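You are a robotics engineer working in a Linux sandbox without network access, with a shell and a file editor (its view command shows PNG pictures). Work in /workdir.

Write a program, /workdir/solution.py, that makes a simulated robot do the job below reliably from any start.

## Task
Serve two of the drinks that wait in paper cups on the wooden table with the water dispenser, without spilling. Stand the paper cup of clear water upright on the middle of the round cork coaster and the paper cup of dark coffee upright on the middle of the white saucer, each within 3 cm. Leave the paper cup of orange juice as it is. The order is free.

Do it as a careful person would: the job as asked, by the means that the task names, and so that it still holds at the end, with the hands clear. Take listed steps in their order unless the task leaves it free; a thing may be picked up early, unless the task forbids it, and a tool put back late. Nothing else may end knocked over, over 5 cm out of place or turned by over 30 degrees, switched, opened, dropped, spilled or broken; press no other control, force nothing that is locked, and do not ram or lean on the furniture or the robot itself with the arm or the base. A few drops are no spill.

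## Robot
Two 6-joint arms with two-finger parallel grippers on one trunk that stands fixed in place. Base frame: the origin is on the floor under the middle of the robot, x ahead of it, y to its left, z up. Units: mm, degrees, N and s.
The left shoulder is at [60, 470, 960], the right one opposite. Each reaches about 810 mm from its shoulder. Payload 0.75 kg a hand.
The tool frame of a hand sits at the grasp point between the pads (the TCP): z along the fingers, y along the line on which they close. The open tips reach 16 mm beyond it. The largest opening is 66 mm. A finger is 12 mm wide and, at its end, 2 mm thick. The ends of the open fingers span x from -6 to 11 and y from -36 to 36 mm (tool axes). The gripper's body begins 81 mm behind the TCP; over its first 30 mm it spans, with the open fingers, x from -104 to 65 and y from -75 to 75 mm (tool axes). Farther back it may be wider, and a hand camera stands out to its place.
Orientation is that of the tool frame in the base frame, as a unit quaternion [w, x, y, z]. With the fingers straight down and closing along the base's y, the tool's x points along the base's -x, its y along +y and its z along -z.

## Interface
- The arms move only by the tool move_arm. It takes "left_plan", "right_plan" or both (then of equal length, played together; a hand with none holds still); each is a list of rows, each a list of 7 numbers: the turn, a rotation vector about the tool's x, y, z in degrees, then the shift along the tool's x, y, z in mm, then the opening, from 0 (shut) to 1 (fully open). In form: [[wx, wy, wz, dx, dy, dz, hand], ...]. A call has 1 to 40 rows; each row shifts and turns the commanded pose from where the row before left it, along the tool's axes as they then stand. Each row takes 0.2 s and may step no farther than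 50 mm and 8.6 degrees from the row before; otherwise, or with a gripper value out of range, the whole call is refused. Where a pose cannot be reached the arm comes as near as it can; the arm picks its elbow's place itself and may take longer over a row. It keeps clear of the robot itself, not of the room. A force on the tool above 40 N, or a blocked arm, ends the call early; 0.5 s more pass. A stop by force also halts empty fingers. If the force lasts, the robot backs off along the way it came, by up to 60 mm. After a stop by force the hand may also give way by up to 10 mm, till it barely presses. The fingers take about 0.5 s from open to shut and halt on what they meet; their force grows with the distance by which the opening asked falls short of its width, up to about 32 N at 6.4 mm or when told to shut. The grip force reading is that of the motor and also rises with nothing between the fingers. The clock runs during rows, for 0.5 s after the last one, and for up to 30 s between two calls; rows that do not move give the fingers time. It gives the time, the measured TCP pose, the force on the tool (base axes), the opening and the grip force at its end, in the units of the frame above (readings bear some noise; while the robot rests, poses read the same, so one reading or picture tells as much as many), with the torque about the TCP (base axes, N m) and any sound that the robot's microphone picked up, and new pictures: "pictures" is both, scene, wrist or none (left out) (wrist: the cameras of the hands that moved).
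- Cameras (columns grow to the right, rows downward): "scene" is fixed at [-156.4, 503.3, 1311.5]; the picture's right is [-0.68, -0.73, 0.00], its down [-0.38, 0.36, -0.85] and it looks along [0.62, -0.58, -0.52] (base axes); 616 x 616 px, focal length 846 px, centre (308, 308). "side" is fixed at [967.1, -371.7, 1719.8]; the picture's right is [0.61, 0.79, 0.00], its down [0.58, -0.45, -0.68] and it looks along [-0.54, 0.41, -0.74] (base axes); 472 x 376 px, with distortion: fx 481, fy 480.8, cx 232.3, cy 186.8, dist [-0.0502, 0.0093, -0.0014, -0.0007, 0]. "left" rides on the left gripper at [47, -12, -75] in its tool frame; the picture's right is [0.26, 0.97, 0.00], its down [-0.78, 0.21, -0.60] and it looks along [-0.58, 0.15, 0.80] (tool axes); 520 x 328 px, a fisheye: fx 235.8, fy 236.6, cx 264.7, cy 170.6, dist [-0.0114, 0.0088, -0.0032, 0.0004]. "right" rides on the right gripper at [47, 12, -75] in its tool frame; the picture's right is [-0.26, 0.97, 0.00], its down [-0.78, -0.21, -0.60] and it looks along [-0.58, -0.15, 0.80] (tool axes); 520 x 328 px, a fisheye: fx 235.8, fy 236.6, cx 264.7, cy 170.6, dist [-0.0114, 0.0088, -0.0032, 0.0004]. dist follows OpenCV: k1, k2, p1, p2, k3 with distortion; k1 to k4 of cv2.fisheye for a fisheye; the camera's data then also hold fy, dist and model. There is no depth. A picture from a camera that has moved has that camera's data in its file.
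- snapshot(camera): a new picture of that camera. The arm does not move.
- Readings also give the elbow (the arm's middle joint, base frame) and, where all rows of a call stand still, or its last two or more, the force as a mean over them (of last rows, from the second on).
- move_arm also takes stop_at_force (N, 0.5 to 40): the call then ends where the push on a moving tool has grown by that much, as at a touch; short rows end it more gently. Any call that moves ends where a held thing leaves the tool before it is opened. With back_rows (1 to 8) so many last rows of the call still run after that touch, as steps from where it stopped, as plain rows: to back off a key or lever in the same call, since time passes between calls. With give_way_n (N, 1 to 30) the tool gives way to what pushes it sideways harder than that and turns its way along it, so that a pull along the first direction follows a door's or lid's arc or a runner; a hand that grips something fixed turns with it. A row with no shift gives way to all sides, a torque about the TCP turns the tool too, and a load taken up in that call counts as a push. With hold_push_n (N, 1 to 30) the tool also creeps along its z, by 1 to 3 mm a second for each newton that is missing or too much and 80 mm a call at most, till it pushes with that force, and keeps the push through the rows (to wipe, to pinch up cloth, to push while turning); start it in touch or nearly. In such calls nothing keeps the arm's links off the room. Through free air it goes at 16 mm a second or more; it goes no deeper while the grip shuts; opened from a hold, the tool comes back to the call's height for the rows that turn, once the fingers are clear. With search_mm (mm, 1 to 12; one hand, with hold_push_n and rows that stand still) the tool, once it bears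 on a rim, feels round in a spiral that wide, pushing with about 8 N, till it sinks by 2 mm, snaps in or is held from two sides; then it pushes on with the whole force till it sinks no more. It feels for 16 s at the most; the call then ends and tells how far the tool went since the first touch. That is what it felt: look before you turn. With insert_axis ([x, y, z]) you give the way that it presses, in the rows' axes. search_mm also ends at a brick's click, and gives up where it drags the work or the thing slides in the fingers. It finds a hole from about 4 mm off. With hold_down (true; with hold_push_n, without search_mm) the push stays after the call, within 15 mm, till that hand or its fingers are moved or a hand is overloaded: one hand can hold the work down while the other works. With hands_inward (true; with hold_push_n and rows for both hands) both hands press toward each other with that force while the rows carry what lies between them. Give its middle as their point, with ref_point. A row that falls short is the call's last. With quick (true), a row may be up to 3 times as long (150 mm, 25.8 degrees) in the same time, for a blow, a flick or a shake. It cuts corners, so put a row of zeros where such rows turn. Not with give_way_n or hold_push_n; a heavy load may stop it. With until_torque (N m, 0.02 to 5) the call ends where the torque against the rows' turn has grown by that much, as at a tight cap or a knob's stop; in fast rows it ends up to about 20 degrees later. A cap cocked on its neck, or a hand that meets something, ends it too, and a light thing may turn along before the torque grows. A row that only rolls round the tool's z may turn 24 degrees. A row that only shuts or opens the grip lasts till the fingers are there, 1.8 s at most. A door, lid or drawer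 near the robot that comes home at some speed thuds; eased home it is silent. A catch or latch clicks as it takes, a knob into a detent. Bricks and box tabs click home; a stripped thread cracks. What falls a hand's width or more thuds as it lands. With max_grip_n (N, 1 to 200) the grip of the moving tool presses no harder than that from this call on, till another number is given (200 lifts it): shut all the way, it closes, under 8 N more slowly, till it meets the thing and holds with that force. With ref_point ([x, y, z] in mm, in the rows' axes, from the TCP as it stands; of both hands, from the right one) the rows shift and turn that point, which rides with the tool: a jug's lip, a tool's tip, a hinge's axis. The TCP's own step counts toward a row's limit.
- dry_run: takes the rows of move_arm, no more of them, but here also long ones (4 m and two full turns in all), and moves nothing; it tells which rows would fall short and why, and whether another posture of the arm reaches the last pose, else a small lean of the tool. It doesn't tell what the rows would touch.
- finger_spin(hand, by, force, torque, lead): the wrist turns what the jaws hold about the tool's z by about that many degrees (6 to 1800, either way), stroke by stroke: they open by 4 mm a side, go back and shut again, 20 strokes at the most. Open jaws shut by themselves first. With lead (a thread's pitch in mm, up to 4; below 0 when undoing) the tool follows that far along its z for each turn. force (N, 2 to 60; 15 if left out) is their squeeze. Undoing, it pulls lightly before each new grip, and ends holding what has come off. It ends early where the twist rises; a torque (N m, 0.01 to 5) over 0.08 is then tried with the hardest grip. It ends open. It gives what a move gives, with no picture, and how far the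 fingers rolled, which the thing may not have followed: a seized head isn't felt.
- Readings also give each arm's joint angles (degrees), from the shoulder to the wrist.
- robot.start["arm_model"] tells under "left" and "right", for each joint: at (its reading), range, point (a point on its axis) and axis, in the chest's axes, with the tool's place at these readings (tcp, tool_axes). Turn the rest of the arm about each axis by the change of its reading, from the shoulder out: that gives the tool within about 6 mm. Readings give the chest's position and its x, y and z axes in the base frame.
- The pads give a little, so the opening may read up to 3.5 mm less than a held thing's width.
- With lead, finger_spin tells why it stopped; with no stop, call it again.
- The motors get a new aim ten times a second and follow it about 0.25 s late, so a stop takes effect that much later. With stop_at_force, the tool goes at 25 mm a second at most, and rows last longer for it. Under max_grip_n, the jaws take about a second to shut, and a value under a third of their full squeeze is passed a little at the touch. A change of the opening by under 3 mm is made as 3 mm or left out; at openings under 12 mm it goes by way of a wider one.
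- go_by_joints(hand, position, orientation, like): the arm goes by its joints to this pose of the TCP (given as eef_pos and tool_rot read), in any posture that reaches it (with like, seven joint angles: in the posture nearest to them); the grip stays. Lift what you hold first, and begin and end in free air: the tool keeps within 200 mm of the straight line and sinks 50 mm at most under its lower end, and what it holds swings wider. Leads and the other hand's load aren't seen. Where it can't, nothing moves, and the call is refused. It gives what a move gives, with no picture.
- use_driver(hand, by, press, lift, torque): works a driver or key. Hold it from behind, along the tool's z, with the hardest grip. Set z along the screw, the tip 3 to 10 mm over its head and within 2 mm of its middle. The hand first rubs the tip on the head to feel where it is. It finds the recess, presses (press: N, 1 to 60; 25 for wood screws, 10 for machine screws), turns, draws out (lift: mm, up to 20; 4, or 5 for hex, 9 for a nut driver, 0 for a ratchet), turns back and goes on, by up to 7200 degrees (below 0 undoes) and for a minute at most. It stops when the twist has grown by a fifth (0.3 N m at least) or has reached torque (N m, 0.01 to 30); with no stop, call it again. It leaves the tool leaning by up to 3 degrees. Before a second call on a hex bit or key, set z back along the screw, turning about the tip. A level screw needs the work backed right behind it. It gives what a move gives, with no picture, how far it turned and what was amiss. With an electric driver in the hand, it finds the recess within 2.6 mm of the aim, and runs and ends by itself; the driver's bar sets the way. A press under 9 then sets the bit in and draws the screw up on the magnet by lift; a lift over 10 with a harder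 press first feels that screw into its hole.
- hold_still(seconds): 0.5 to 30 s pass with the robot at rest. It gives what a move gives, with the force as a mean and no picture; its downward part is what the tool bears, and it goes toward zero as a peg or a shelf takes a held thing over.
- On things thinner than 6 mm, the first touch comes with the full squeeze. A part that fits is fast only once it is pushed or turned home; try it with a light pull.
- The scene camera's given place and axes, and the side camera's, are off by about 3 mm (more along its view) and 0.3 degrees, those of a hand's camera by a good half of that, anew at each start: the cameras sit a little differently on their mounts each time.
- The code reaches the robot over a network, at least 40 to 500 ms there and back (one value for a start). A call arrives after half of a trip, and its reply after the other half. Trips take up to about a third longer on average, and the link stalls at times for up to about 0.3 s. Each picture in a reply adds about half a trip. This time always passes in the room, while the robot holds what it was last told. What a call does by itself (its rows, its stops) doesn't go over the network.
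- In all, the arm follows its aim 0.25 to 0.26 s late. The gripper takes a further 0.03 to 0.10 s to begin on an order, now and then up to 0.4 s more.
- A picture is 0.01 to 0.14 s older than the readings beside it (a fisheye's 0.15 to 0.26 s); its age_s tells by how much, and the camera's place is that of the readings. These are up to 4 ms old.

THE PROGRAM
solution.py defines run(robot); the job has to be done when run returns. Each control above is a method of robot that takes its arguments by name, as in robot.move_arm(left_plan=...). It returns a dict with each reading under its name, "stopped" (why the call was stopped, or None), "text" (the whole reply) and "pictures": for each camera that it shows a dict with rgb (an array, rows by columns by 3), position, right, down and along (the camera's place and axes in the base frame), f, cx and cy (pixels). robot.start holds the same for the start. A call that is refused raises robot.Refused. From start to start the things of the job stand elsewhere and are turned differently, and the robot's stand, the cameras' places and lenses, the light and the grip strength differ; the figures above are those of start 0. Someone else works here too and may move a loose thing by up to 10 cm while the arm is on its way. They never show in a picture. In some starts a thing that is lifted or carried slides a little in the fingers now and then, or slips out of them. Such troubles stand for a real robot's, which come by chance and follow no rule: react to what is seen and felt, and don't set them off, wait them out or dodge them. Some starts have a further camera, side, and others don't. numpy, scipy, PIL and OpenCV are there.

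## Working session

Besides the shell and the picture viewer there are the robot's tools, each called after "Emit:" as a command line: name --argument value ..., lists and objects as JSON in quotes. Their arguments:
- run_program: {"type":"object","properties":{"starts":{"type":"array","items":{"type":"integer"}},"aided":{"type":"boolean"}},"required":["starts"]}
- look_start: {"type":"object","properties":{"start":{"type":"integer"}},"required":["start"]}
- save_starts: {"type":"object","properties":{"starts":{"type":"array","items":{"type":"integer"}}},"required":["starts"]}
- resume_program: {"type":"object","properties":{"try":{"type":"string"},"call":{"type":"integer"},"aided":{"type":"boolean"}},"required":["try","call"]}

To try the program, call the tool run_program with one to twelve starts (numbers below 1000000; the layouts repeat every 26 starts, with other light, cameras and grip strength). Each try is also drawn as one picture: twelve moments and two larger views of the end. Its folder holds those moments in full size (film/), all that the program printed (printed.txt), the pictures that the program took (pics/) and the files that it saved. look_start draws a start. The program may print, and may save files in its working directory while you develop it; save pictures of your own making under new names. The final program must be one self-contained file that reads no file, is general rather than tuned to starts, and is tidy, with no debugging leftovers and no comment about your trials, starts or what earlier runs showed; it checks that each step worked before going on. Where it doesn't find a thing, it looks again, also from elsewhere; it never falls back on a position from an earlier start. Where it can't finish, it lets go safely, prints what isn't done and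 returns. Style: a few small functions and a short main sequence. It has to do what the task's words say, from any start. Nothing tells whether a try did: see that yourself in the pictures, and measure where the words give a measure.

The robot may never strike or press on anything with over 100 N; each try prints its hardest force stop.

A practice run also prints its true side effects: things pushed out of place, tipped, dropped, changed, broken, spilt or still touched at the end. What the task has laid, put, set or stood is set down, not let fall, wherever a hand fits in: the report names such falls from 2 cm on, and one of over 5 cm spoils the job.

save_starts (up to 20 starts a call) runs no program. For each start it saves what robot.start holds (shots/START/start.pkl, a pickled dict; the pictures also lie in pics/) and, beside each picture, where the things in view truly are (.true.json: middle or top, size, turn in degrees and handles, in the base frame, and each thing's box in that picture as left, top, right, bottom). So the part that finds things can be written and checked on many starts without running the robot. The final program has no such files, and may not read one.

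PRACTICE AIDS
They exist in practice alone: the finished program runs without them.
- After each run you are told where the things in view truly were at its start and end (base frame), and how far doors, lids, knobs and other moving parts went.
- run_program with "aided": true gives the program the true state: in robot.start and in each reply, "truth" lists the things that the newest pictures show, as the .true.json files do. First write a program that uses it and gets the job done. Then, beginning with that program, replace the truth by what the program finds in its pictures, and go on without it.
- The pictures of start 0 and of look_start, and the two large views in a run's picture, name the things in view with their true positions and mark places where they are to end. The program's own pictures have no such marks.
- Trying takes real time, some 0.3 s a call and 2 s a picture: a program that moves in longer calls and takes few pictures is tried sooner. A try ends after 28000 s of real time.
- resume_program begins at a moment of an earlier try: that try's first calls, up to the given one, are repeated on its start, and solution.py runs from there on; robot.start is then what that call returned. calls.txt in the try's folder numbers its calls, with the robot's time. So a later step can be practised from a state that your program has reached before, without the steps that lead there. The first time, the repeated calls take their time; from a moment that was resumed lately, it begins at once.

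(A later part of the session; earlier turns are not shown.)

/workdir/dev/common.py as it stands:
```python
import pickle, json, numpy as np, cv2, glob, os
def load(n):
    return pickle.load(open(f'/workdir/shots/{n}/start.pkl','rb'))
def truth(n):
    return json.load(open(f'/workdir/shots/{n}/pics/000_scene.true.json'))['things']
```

View /workdir/view/scene0.png

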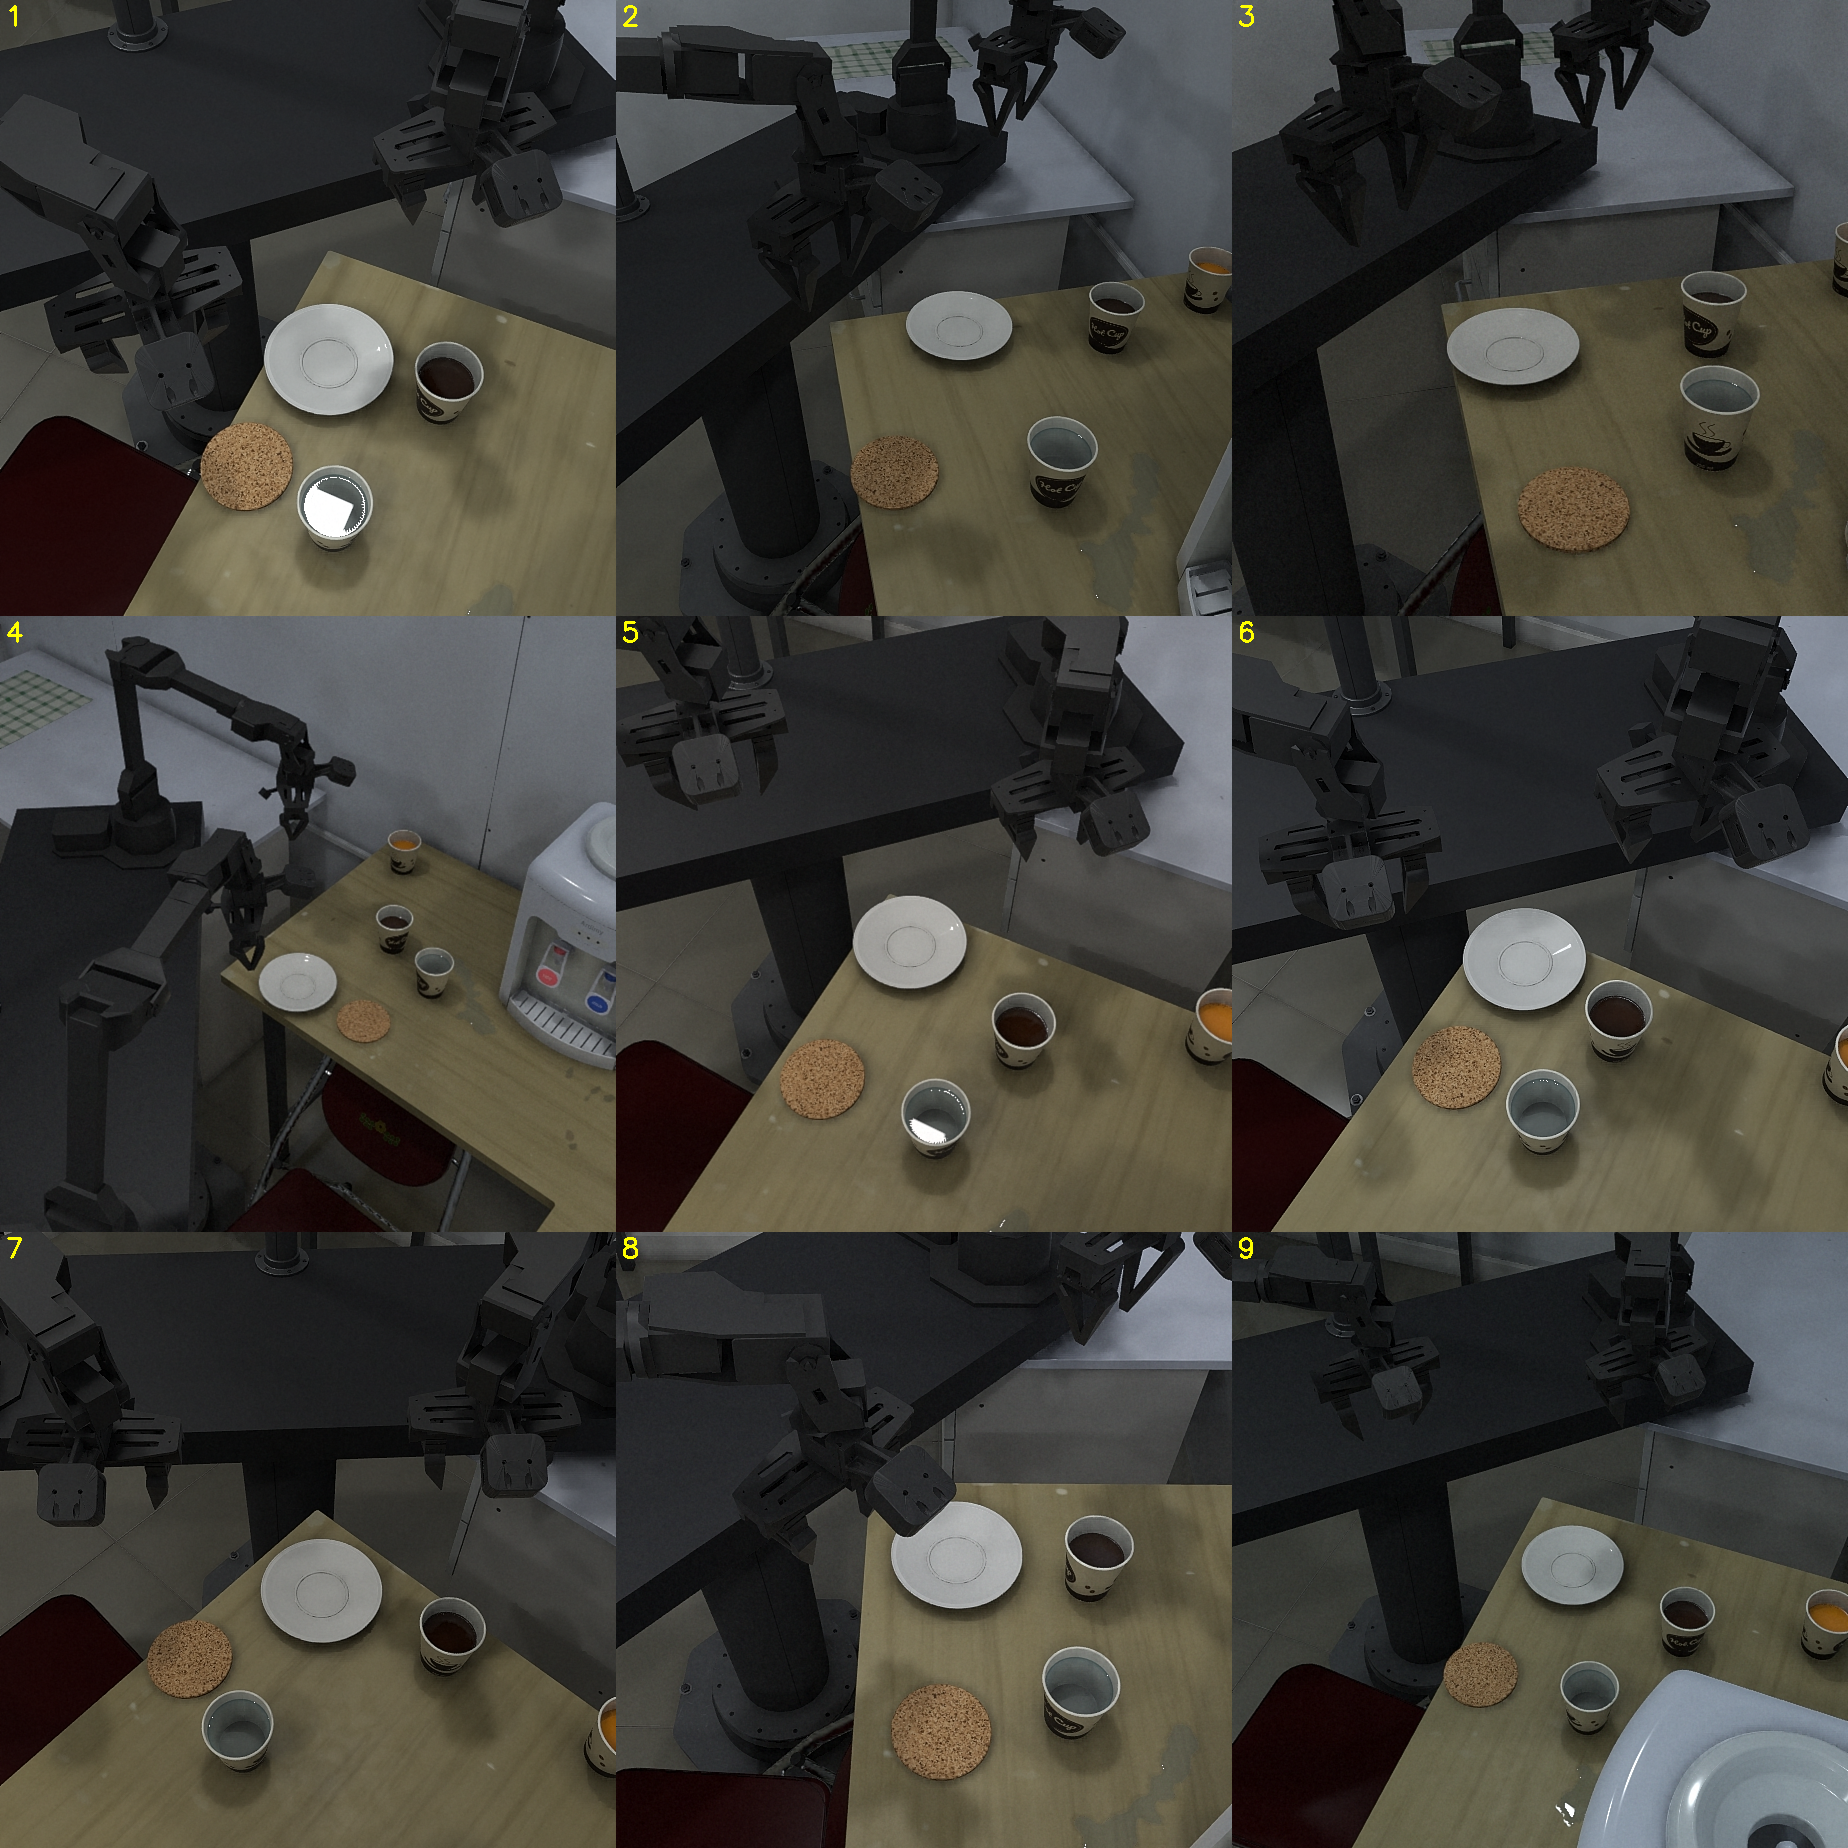

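View /workdir/view/side0.png

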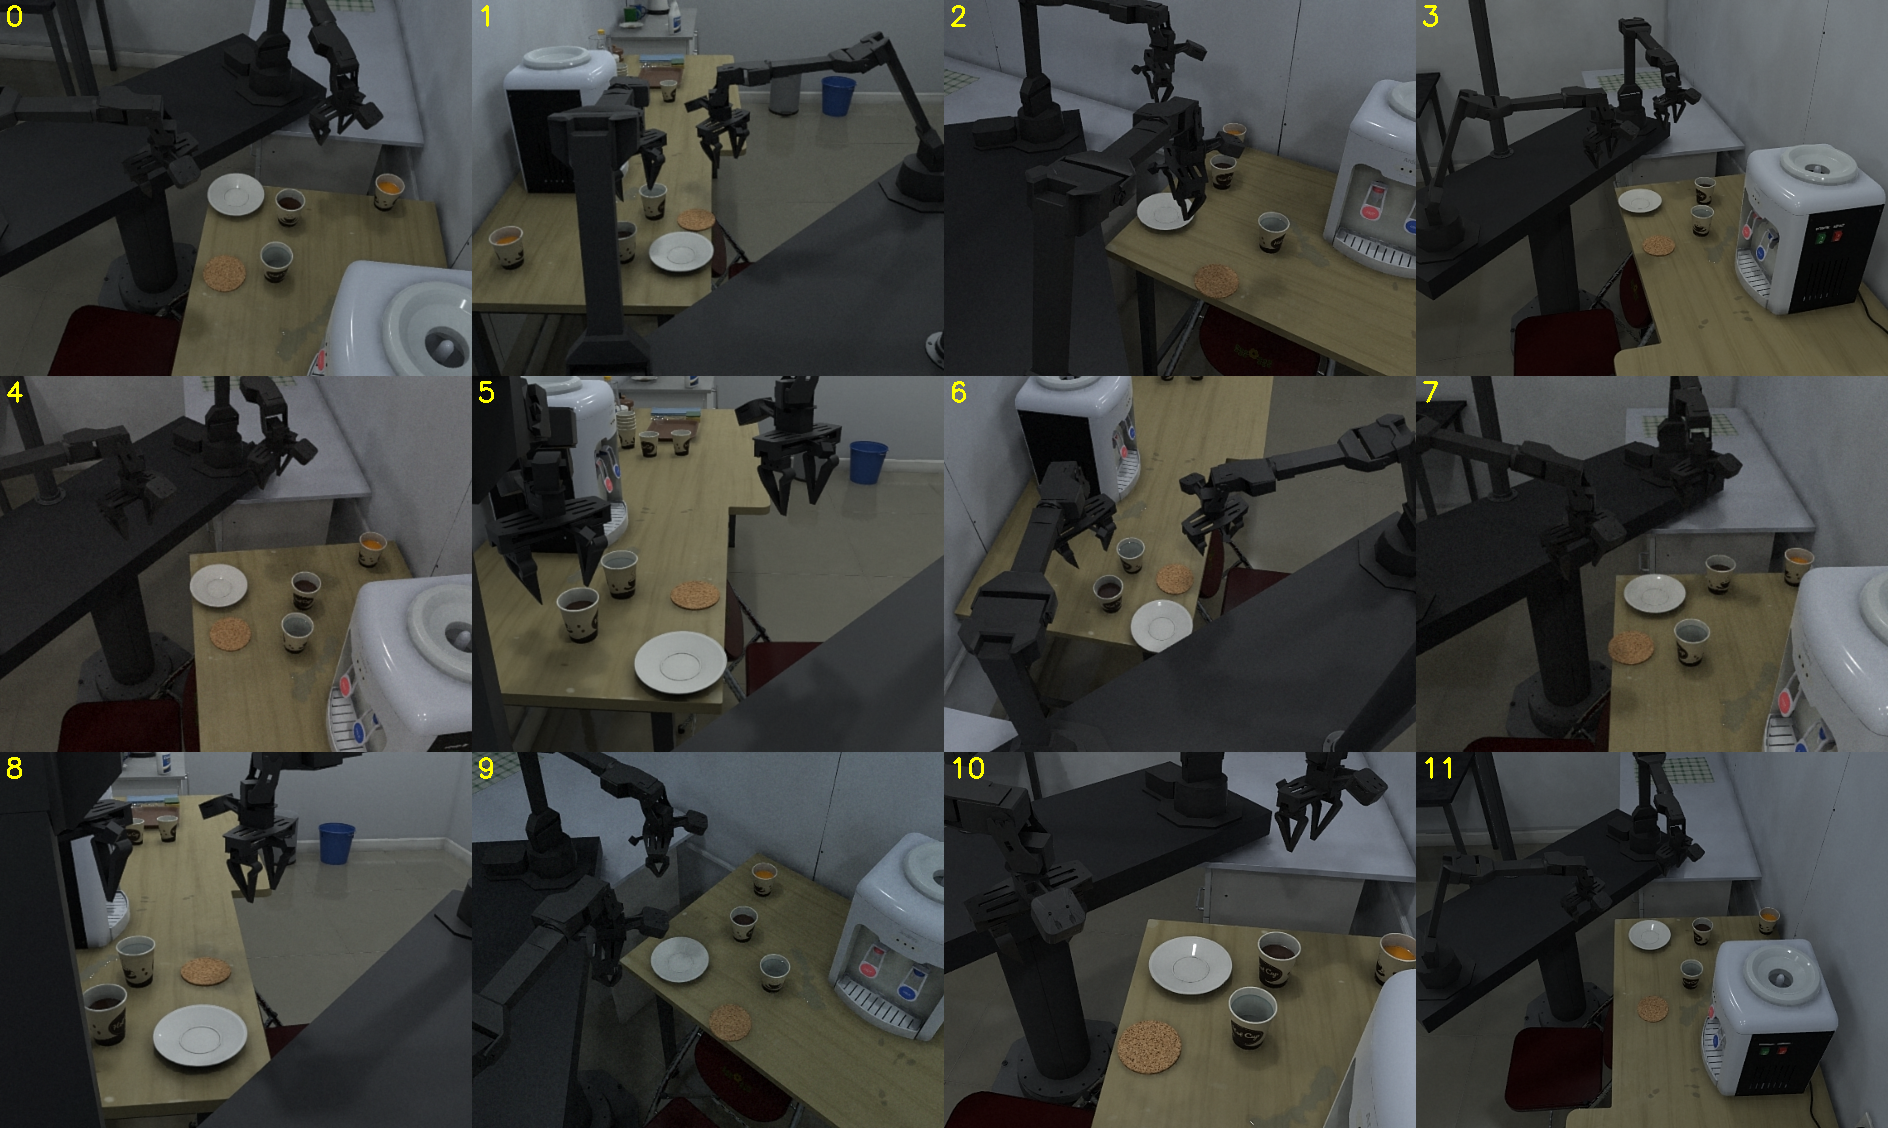

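View /workdir/view/scene1.png

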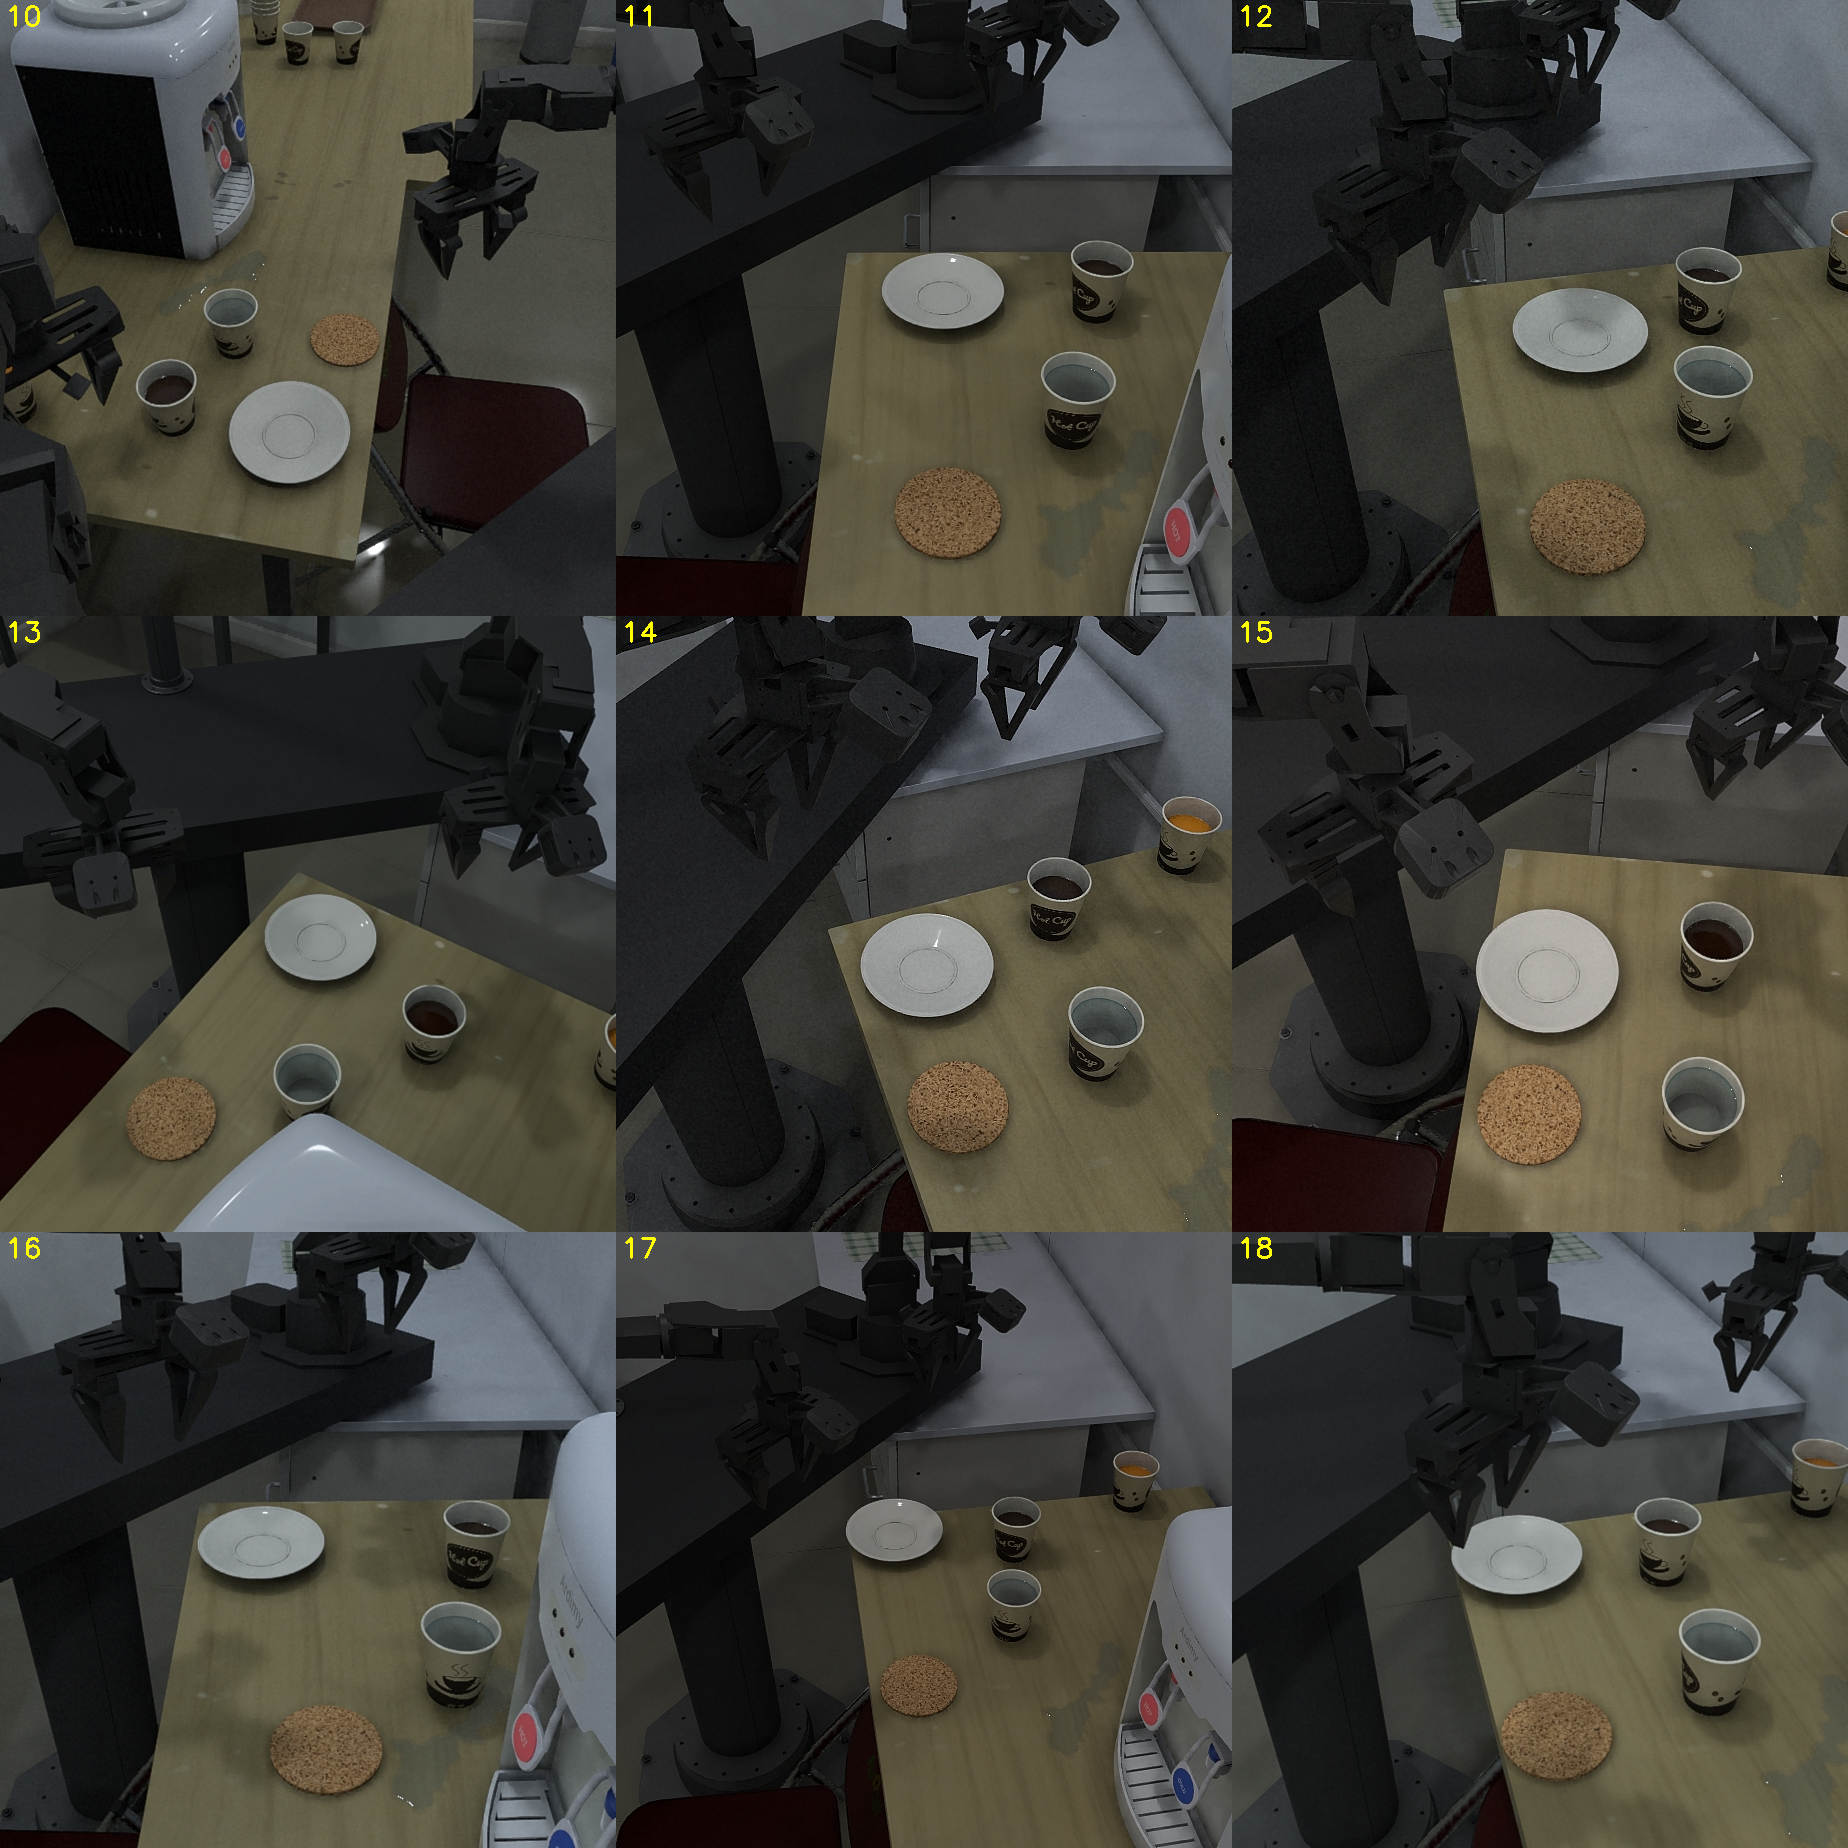

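View /workdir/view/scene2.png

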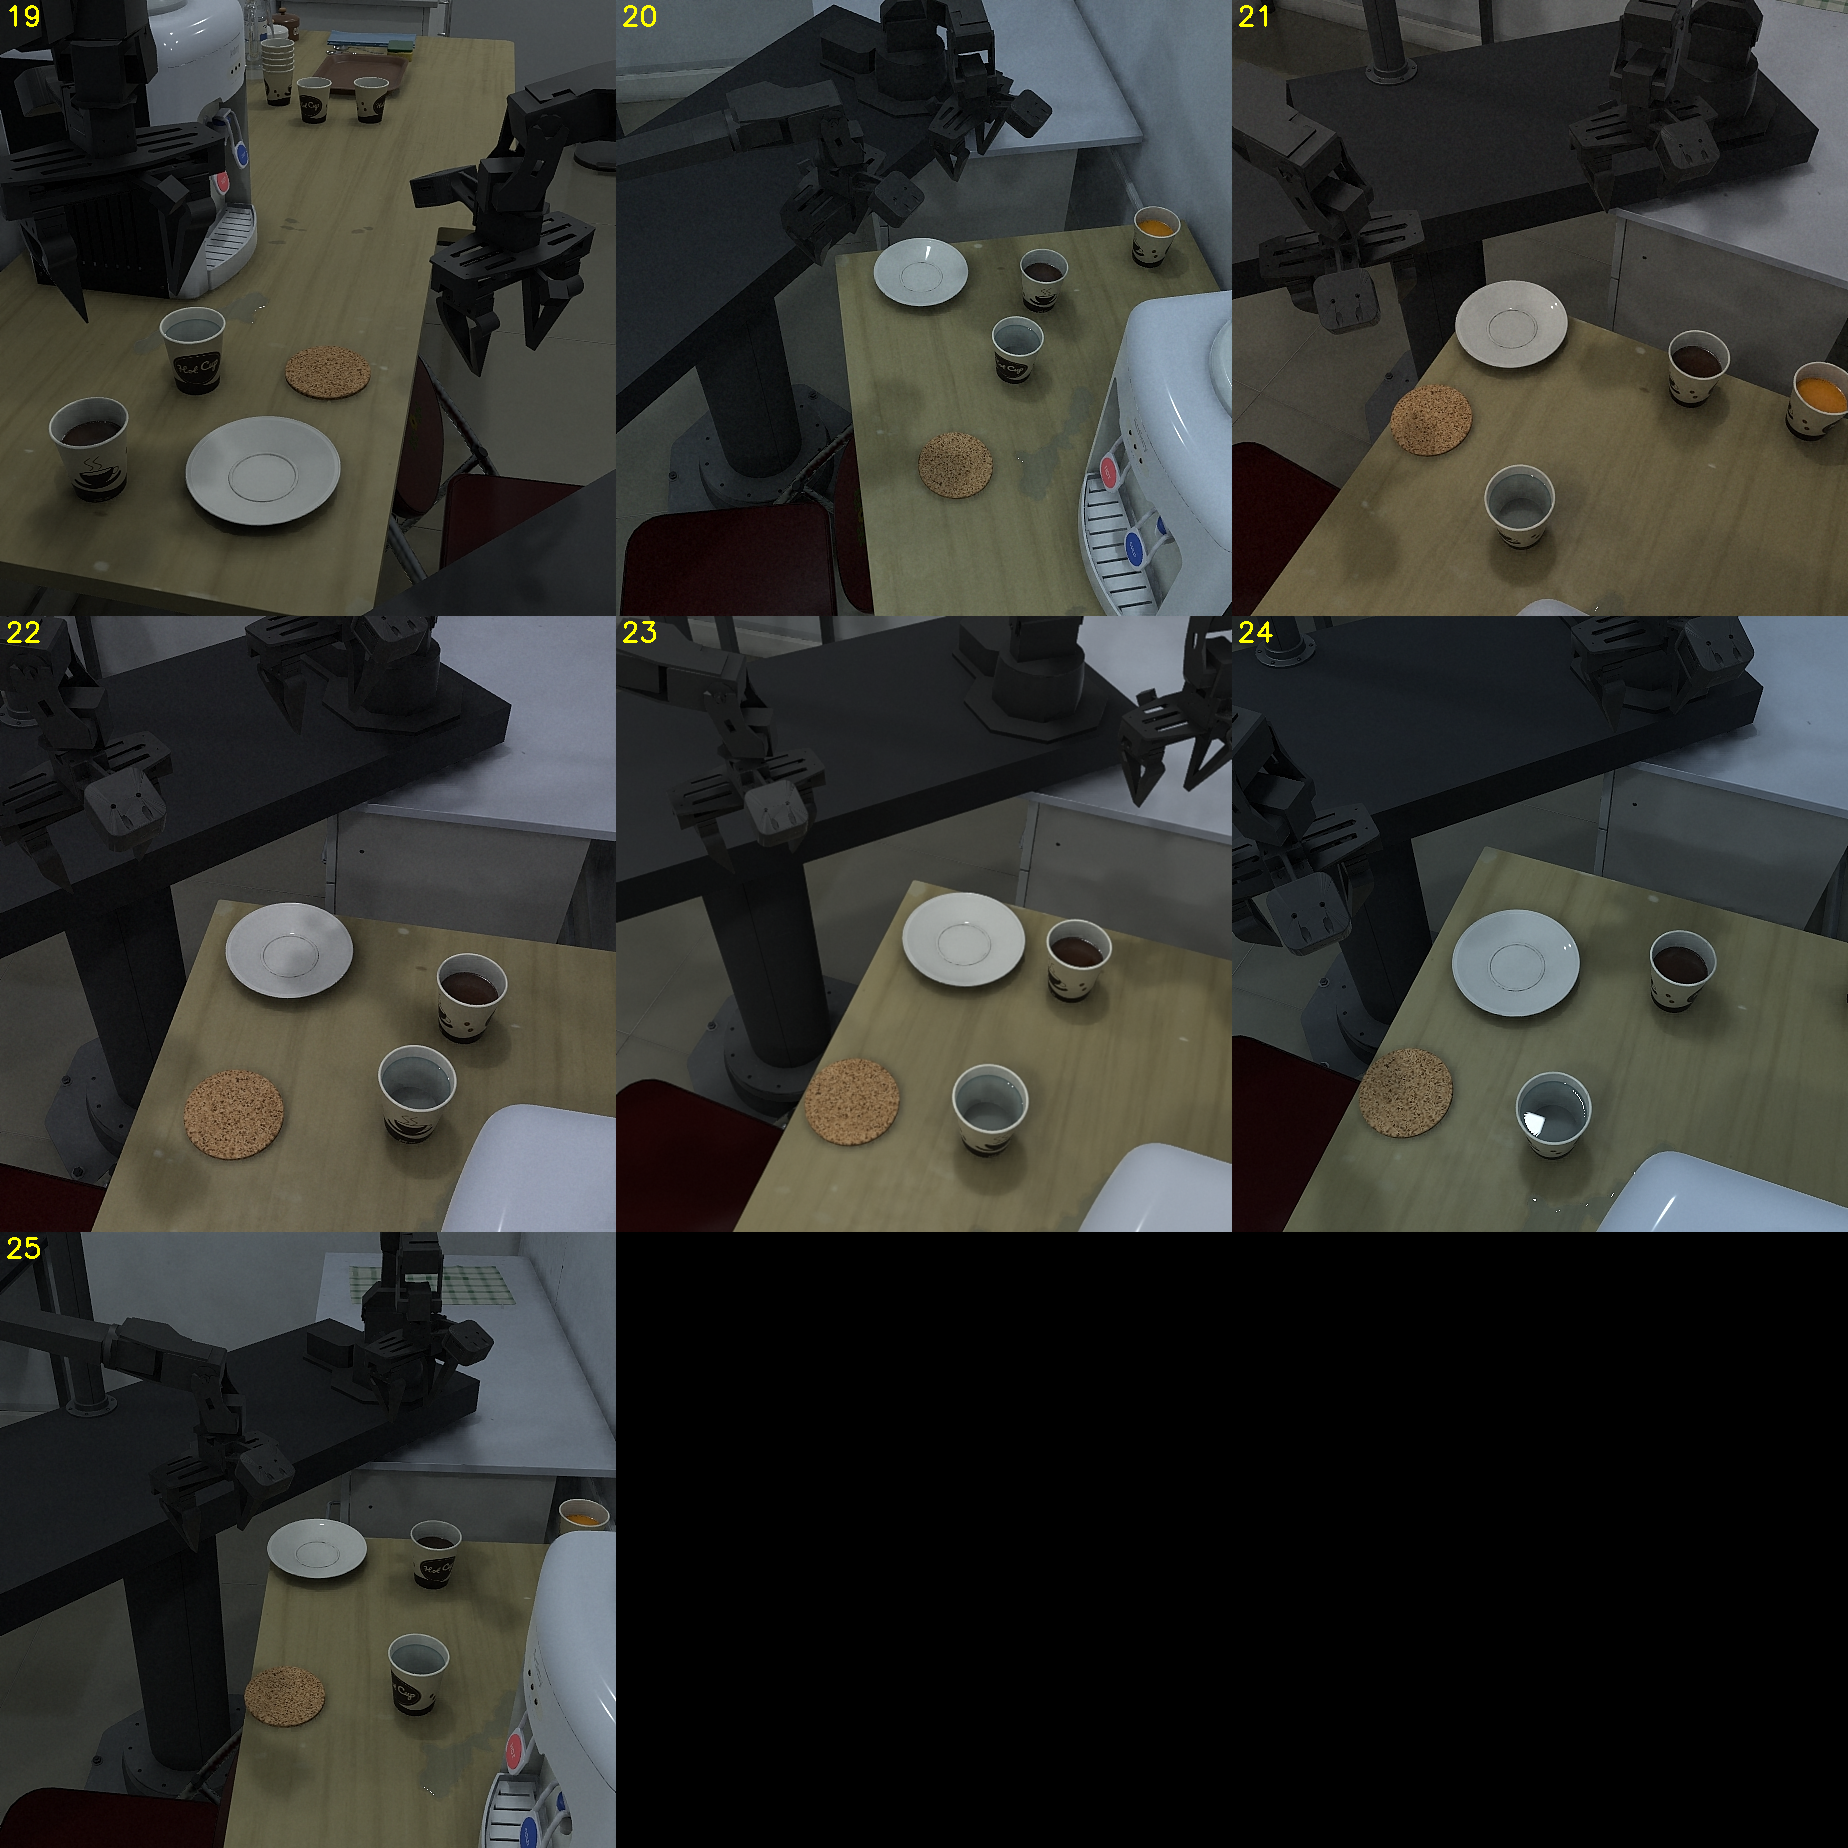

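```bash
cd /workdir/dev; python3 - <<'E'
from common import *
ims=[]
for n in range(1,7):
  for c in ('left','right'):
    im=load(n)['pictures'][c]['rgb'][:,:,::-1].copy()
    cv2.putText(im,str(n)+c,(5,25),0,0.9,(0,255,255),2)
    ims.append(im)
cv2.imwrite(f'../view/wrist0.png',np.vstack([np.hstack(ims[i*3:i*3+3]) for i in range(4)]))
E
```

```text
(no output)
```

View /workdir/view/wrist0.png

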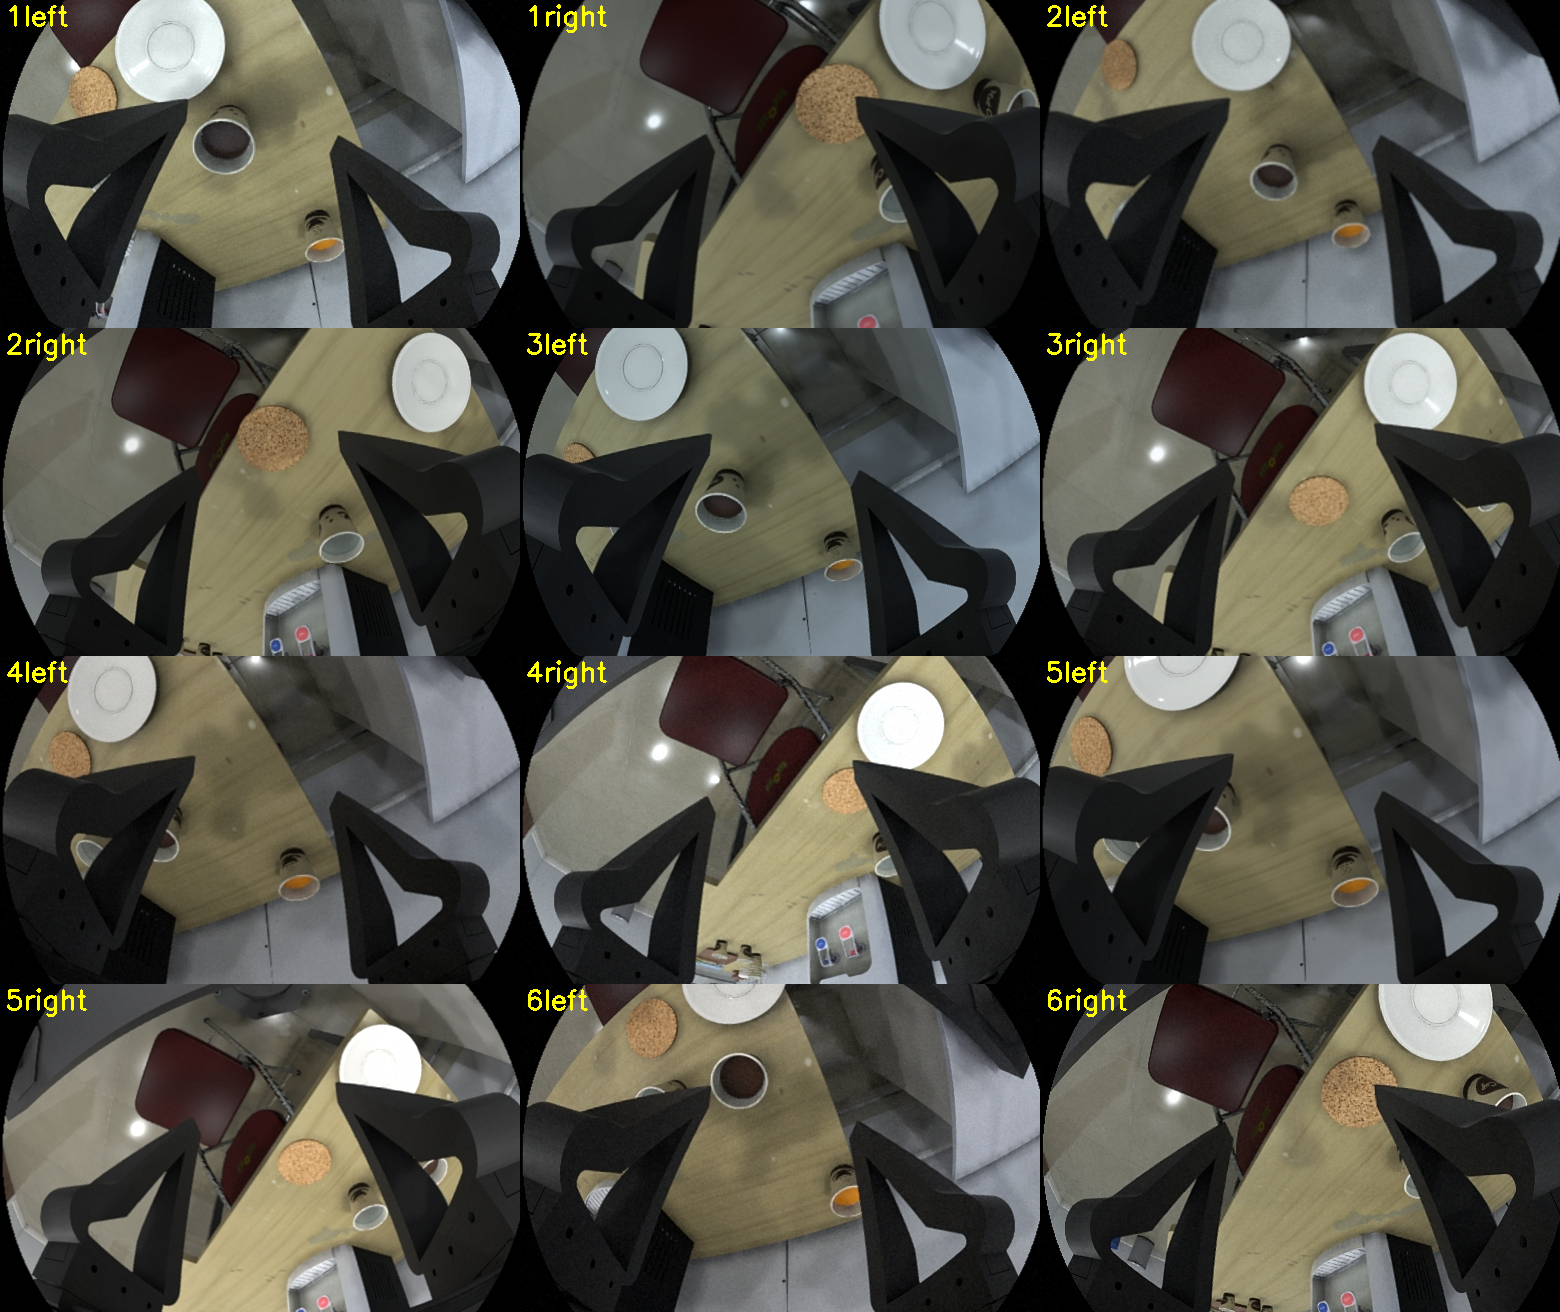

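```bash
cd /workdir/dev; cat >> common.py <<'E'
def project(cam, P):
    P=np.asarray(P,float)-cam['position']
    x,y,z=P@cam['right'],P@cam['down'],P@cam['along']
    m=cam.get('model')
    if m=='fisheye':
        r=np.hypot(x,y)+1e-9; t=np.arctan2(r,z); k=cam['dist']
        d=t*(1+k[0]*t**2+k[1]*t**4+k[2]*t**6+k[3]*t**8)/r
        a,b=x*d,y*d
    else:
        a,b=x/z,y/z
        if m=='radial':
            k1,k2,p1,p2,k3=cam['dist']; r2=a*a+b*b; g=1+k1*r2+k2*r2**2+k3*r2**3
            a,b=a*g+2*p1*a*b+p2*(r2+2*a*a), b*g+p1*(r2+2*b*b)+2*p2*a*b
    return np.stack([cam['cx']+cam['f']*a, cam['cy']+cam.get('fy',cam['f'])*b],-1)
def ring(c,r,z,n=60):
    a=np.linspace(0,2*np.pi,n,endpoint=False)
    return np.stack([c[0]+r*np.cos(a),c[1]+r*np.sin(a),np.full(n,z)],-1)
E
python3 - <<'E'
from common import *
ims=[]
for n,i in [(16,0),(18,0),(19,1),(3,0)]:
    cam=load(n)['pictures']['scene']
    t=[t for t in truth(n) if t['name']=='paper cup'][i]
    c=t['centre']; u=project(cam,c).astype(int); S=5; H=70
    im=np.pad(cam['rgb'][:,:,::-1],((H,H),(H,H),(0,0)))[u[1]:u[1]+2*H,u[0]:u[0]+2*H]
    im=cv2.resize(np.clip(im*1.7,0,255).astype(np.uint8),None,fx=S,fy=S,interpolation=cv2.INTER_CUBIC)
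    for r,z in [(35,829),(24,750)]:
        for p in project(cam,ring(c,r,z)):
            cv2.circle(im,tuple(((p-u+H)*S).astype(int).tolist()),1,(0,0,255),-1)
    ims.append(im)
cv2.imwrite('../view/cups.png',np.vstack([np.hstack(ims[:2]),np.hstack(ims[2:])]))
E
```

```text
(no output)
```

View /workdir/view/cups.png

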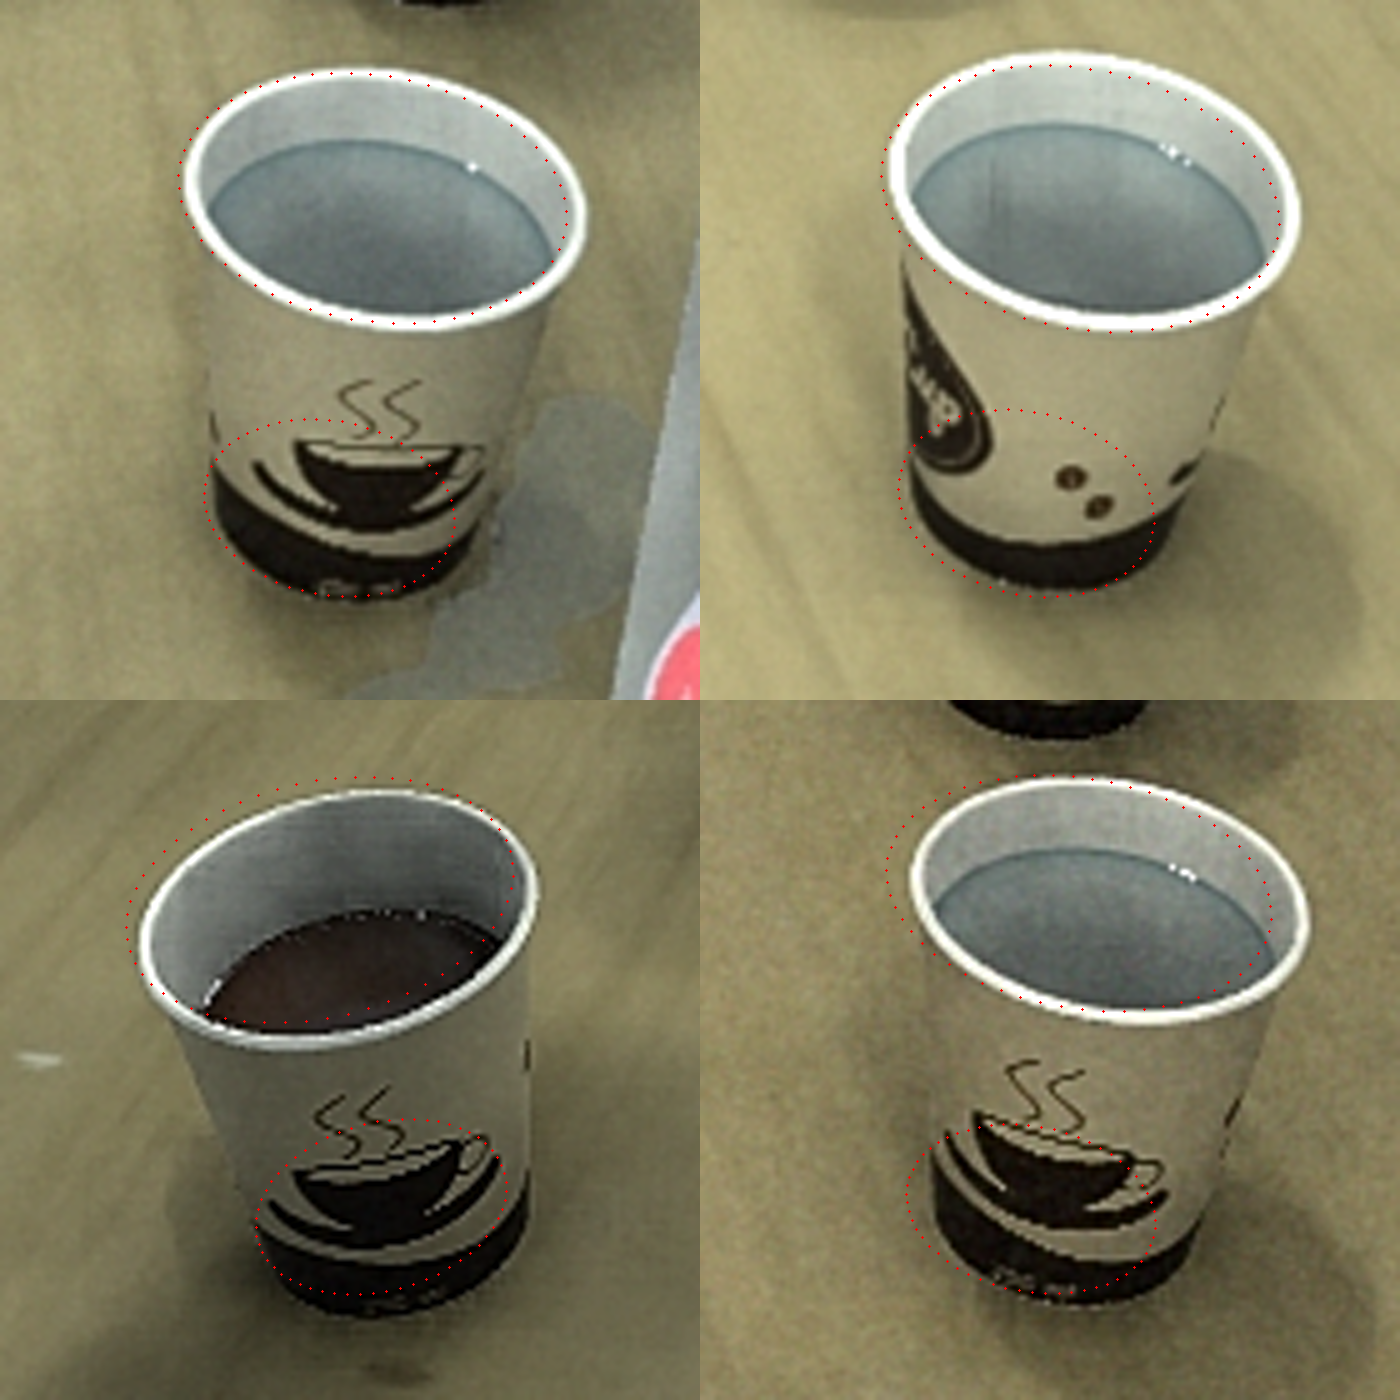

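```bash
cd /workdir; cat > solution.py <<'E'
import numpy as np, pickle, os
from scipy.spatial.transform import Rotation as Rot
np.set_printoptions(suppress=True, precision=1, linewidth=150)
LOG=[]
def pose(r,h):
    w,x,y,z=r[h+'_tool_rot']
    return np.array(r[h+'_eef_pos'],float), Rot.from_quat([x,y,z,w])
def tool(head,pitch):
    a,b=np.radians(head),np.radians(pitch)
    z=np.array([np.cos(a)*np.cos(b),np.sin(a)*np.cos(b),-np.sin(b)]); y=np.array([-np.sin(a),np.cos(a),0])
    return Rot.from_matrix(np.stack([np.cross(y,z),y,z],1))
class Arm:
    def __init__(s,robot,h):
        s.robot,s.h=robot,h; s.p,s.R=pose(robot.start,h); s.g=1
    def go(s,p,R,g=None,step=20,turn=6,still=0,**kw):
        p=np.array(p,float)
        if g is not None: s.g=g
        rv=(s.R.inv()*R).as_rotvec(degrees=True)
        n=int(max(1,np.ceil(np.linalg.norm(p-s.p)/step),np.ceil(np.linalg.norm(rv)/turn)))
        rows=[]; Rc=s.R
        for i in range(n):
            rows.append([*(rv/n),*Rc.inv().apply((p-s.p)/n),s.g]); Rc=Rc*Rot.from_rotvec(rv/n,degrees=True)
        rows+=[[0,0,0,0,0,0,s.g]]*still
        r=s.robot.move_arm(**{s.h+'_plan':[[float(v) for v in x] for x in rows]},**kw)
        s.p,s.R=p,R
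        q,Q=pose(r,s.h)
        print('cmd',p,'err',q-p,'rot',(Q*R.inv()).as_rotvec(degrees=True),'F',r[s.h+'_contact_force'],'open',r[s.h+'_opening'],r[s.h+'_finger_force'],r['stopped'],r[s.h+'_joint angles'],r['time'])
        LOG.append(r)
        return r
def run(robot):
    print(os.getcwd(), os.listdir('.'), [m for m in dir(robot) if m[0]!='_'])
    T=[t for t in robot.start['truth'] if t['name']=='paper cup']
    c=np.array(T[1]['centre'][:2])
    A=Arm(robot,'left')
    d=c-[60,470]; head=np.degrees(np.arctan2(d[1],d[0])); d=d/np.linalg.norm(d)
    r=A.go(A.p,A.R,g=0,still=3,pictures='wrist'); print(r['text'])
    A.go(A.p,A.R,g=0.5,still=3,pictures='wrist')
    A.go(A.p,A.R,g=1,still=3,pictures='wrist')
    R=tool(head,45)
    A.go([*(c-d*70),920],R,pictures='wrist',still=1)
    A.go([*(c-d*70),860],R,pictures='both',still=1)
    A.go(A.p,R,still=2)
    A.go(A.p,R,still=2)
    A.go([*(c-d*70),825],R,pictures='wrist',still=1)
    r=A.go([*(c-d*70),795],R,pictures='both',still=1)
    n=np.array([-d[1],d[0],0])
    for k in [2,2,2,2,-2,-2,-2,-2,-2,-2,2,2]:
        A.go(A.p+n*k,R)
    for k in [2,2,2,2,-2,-2,-2,-2]:
        A.go(A.p+[0,0,k],R)
    print(robot.dry_run(left_plan=[[0,0,0,0,0,500,1]]))
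    LOG.append(robot.snapshot(camera='side'))
    print(LOG[-1]['text'], LOG[-1].keys())
    pickle.dump(LOG,open('log.pkl','wb'))
E
```

```text
(no output)
```

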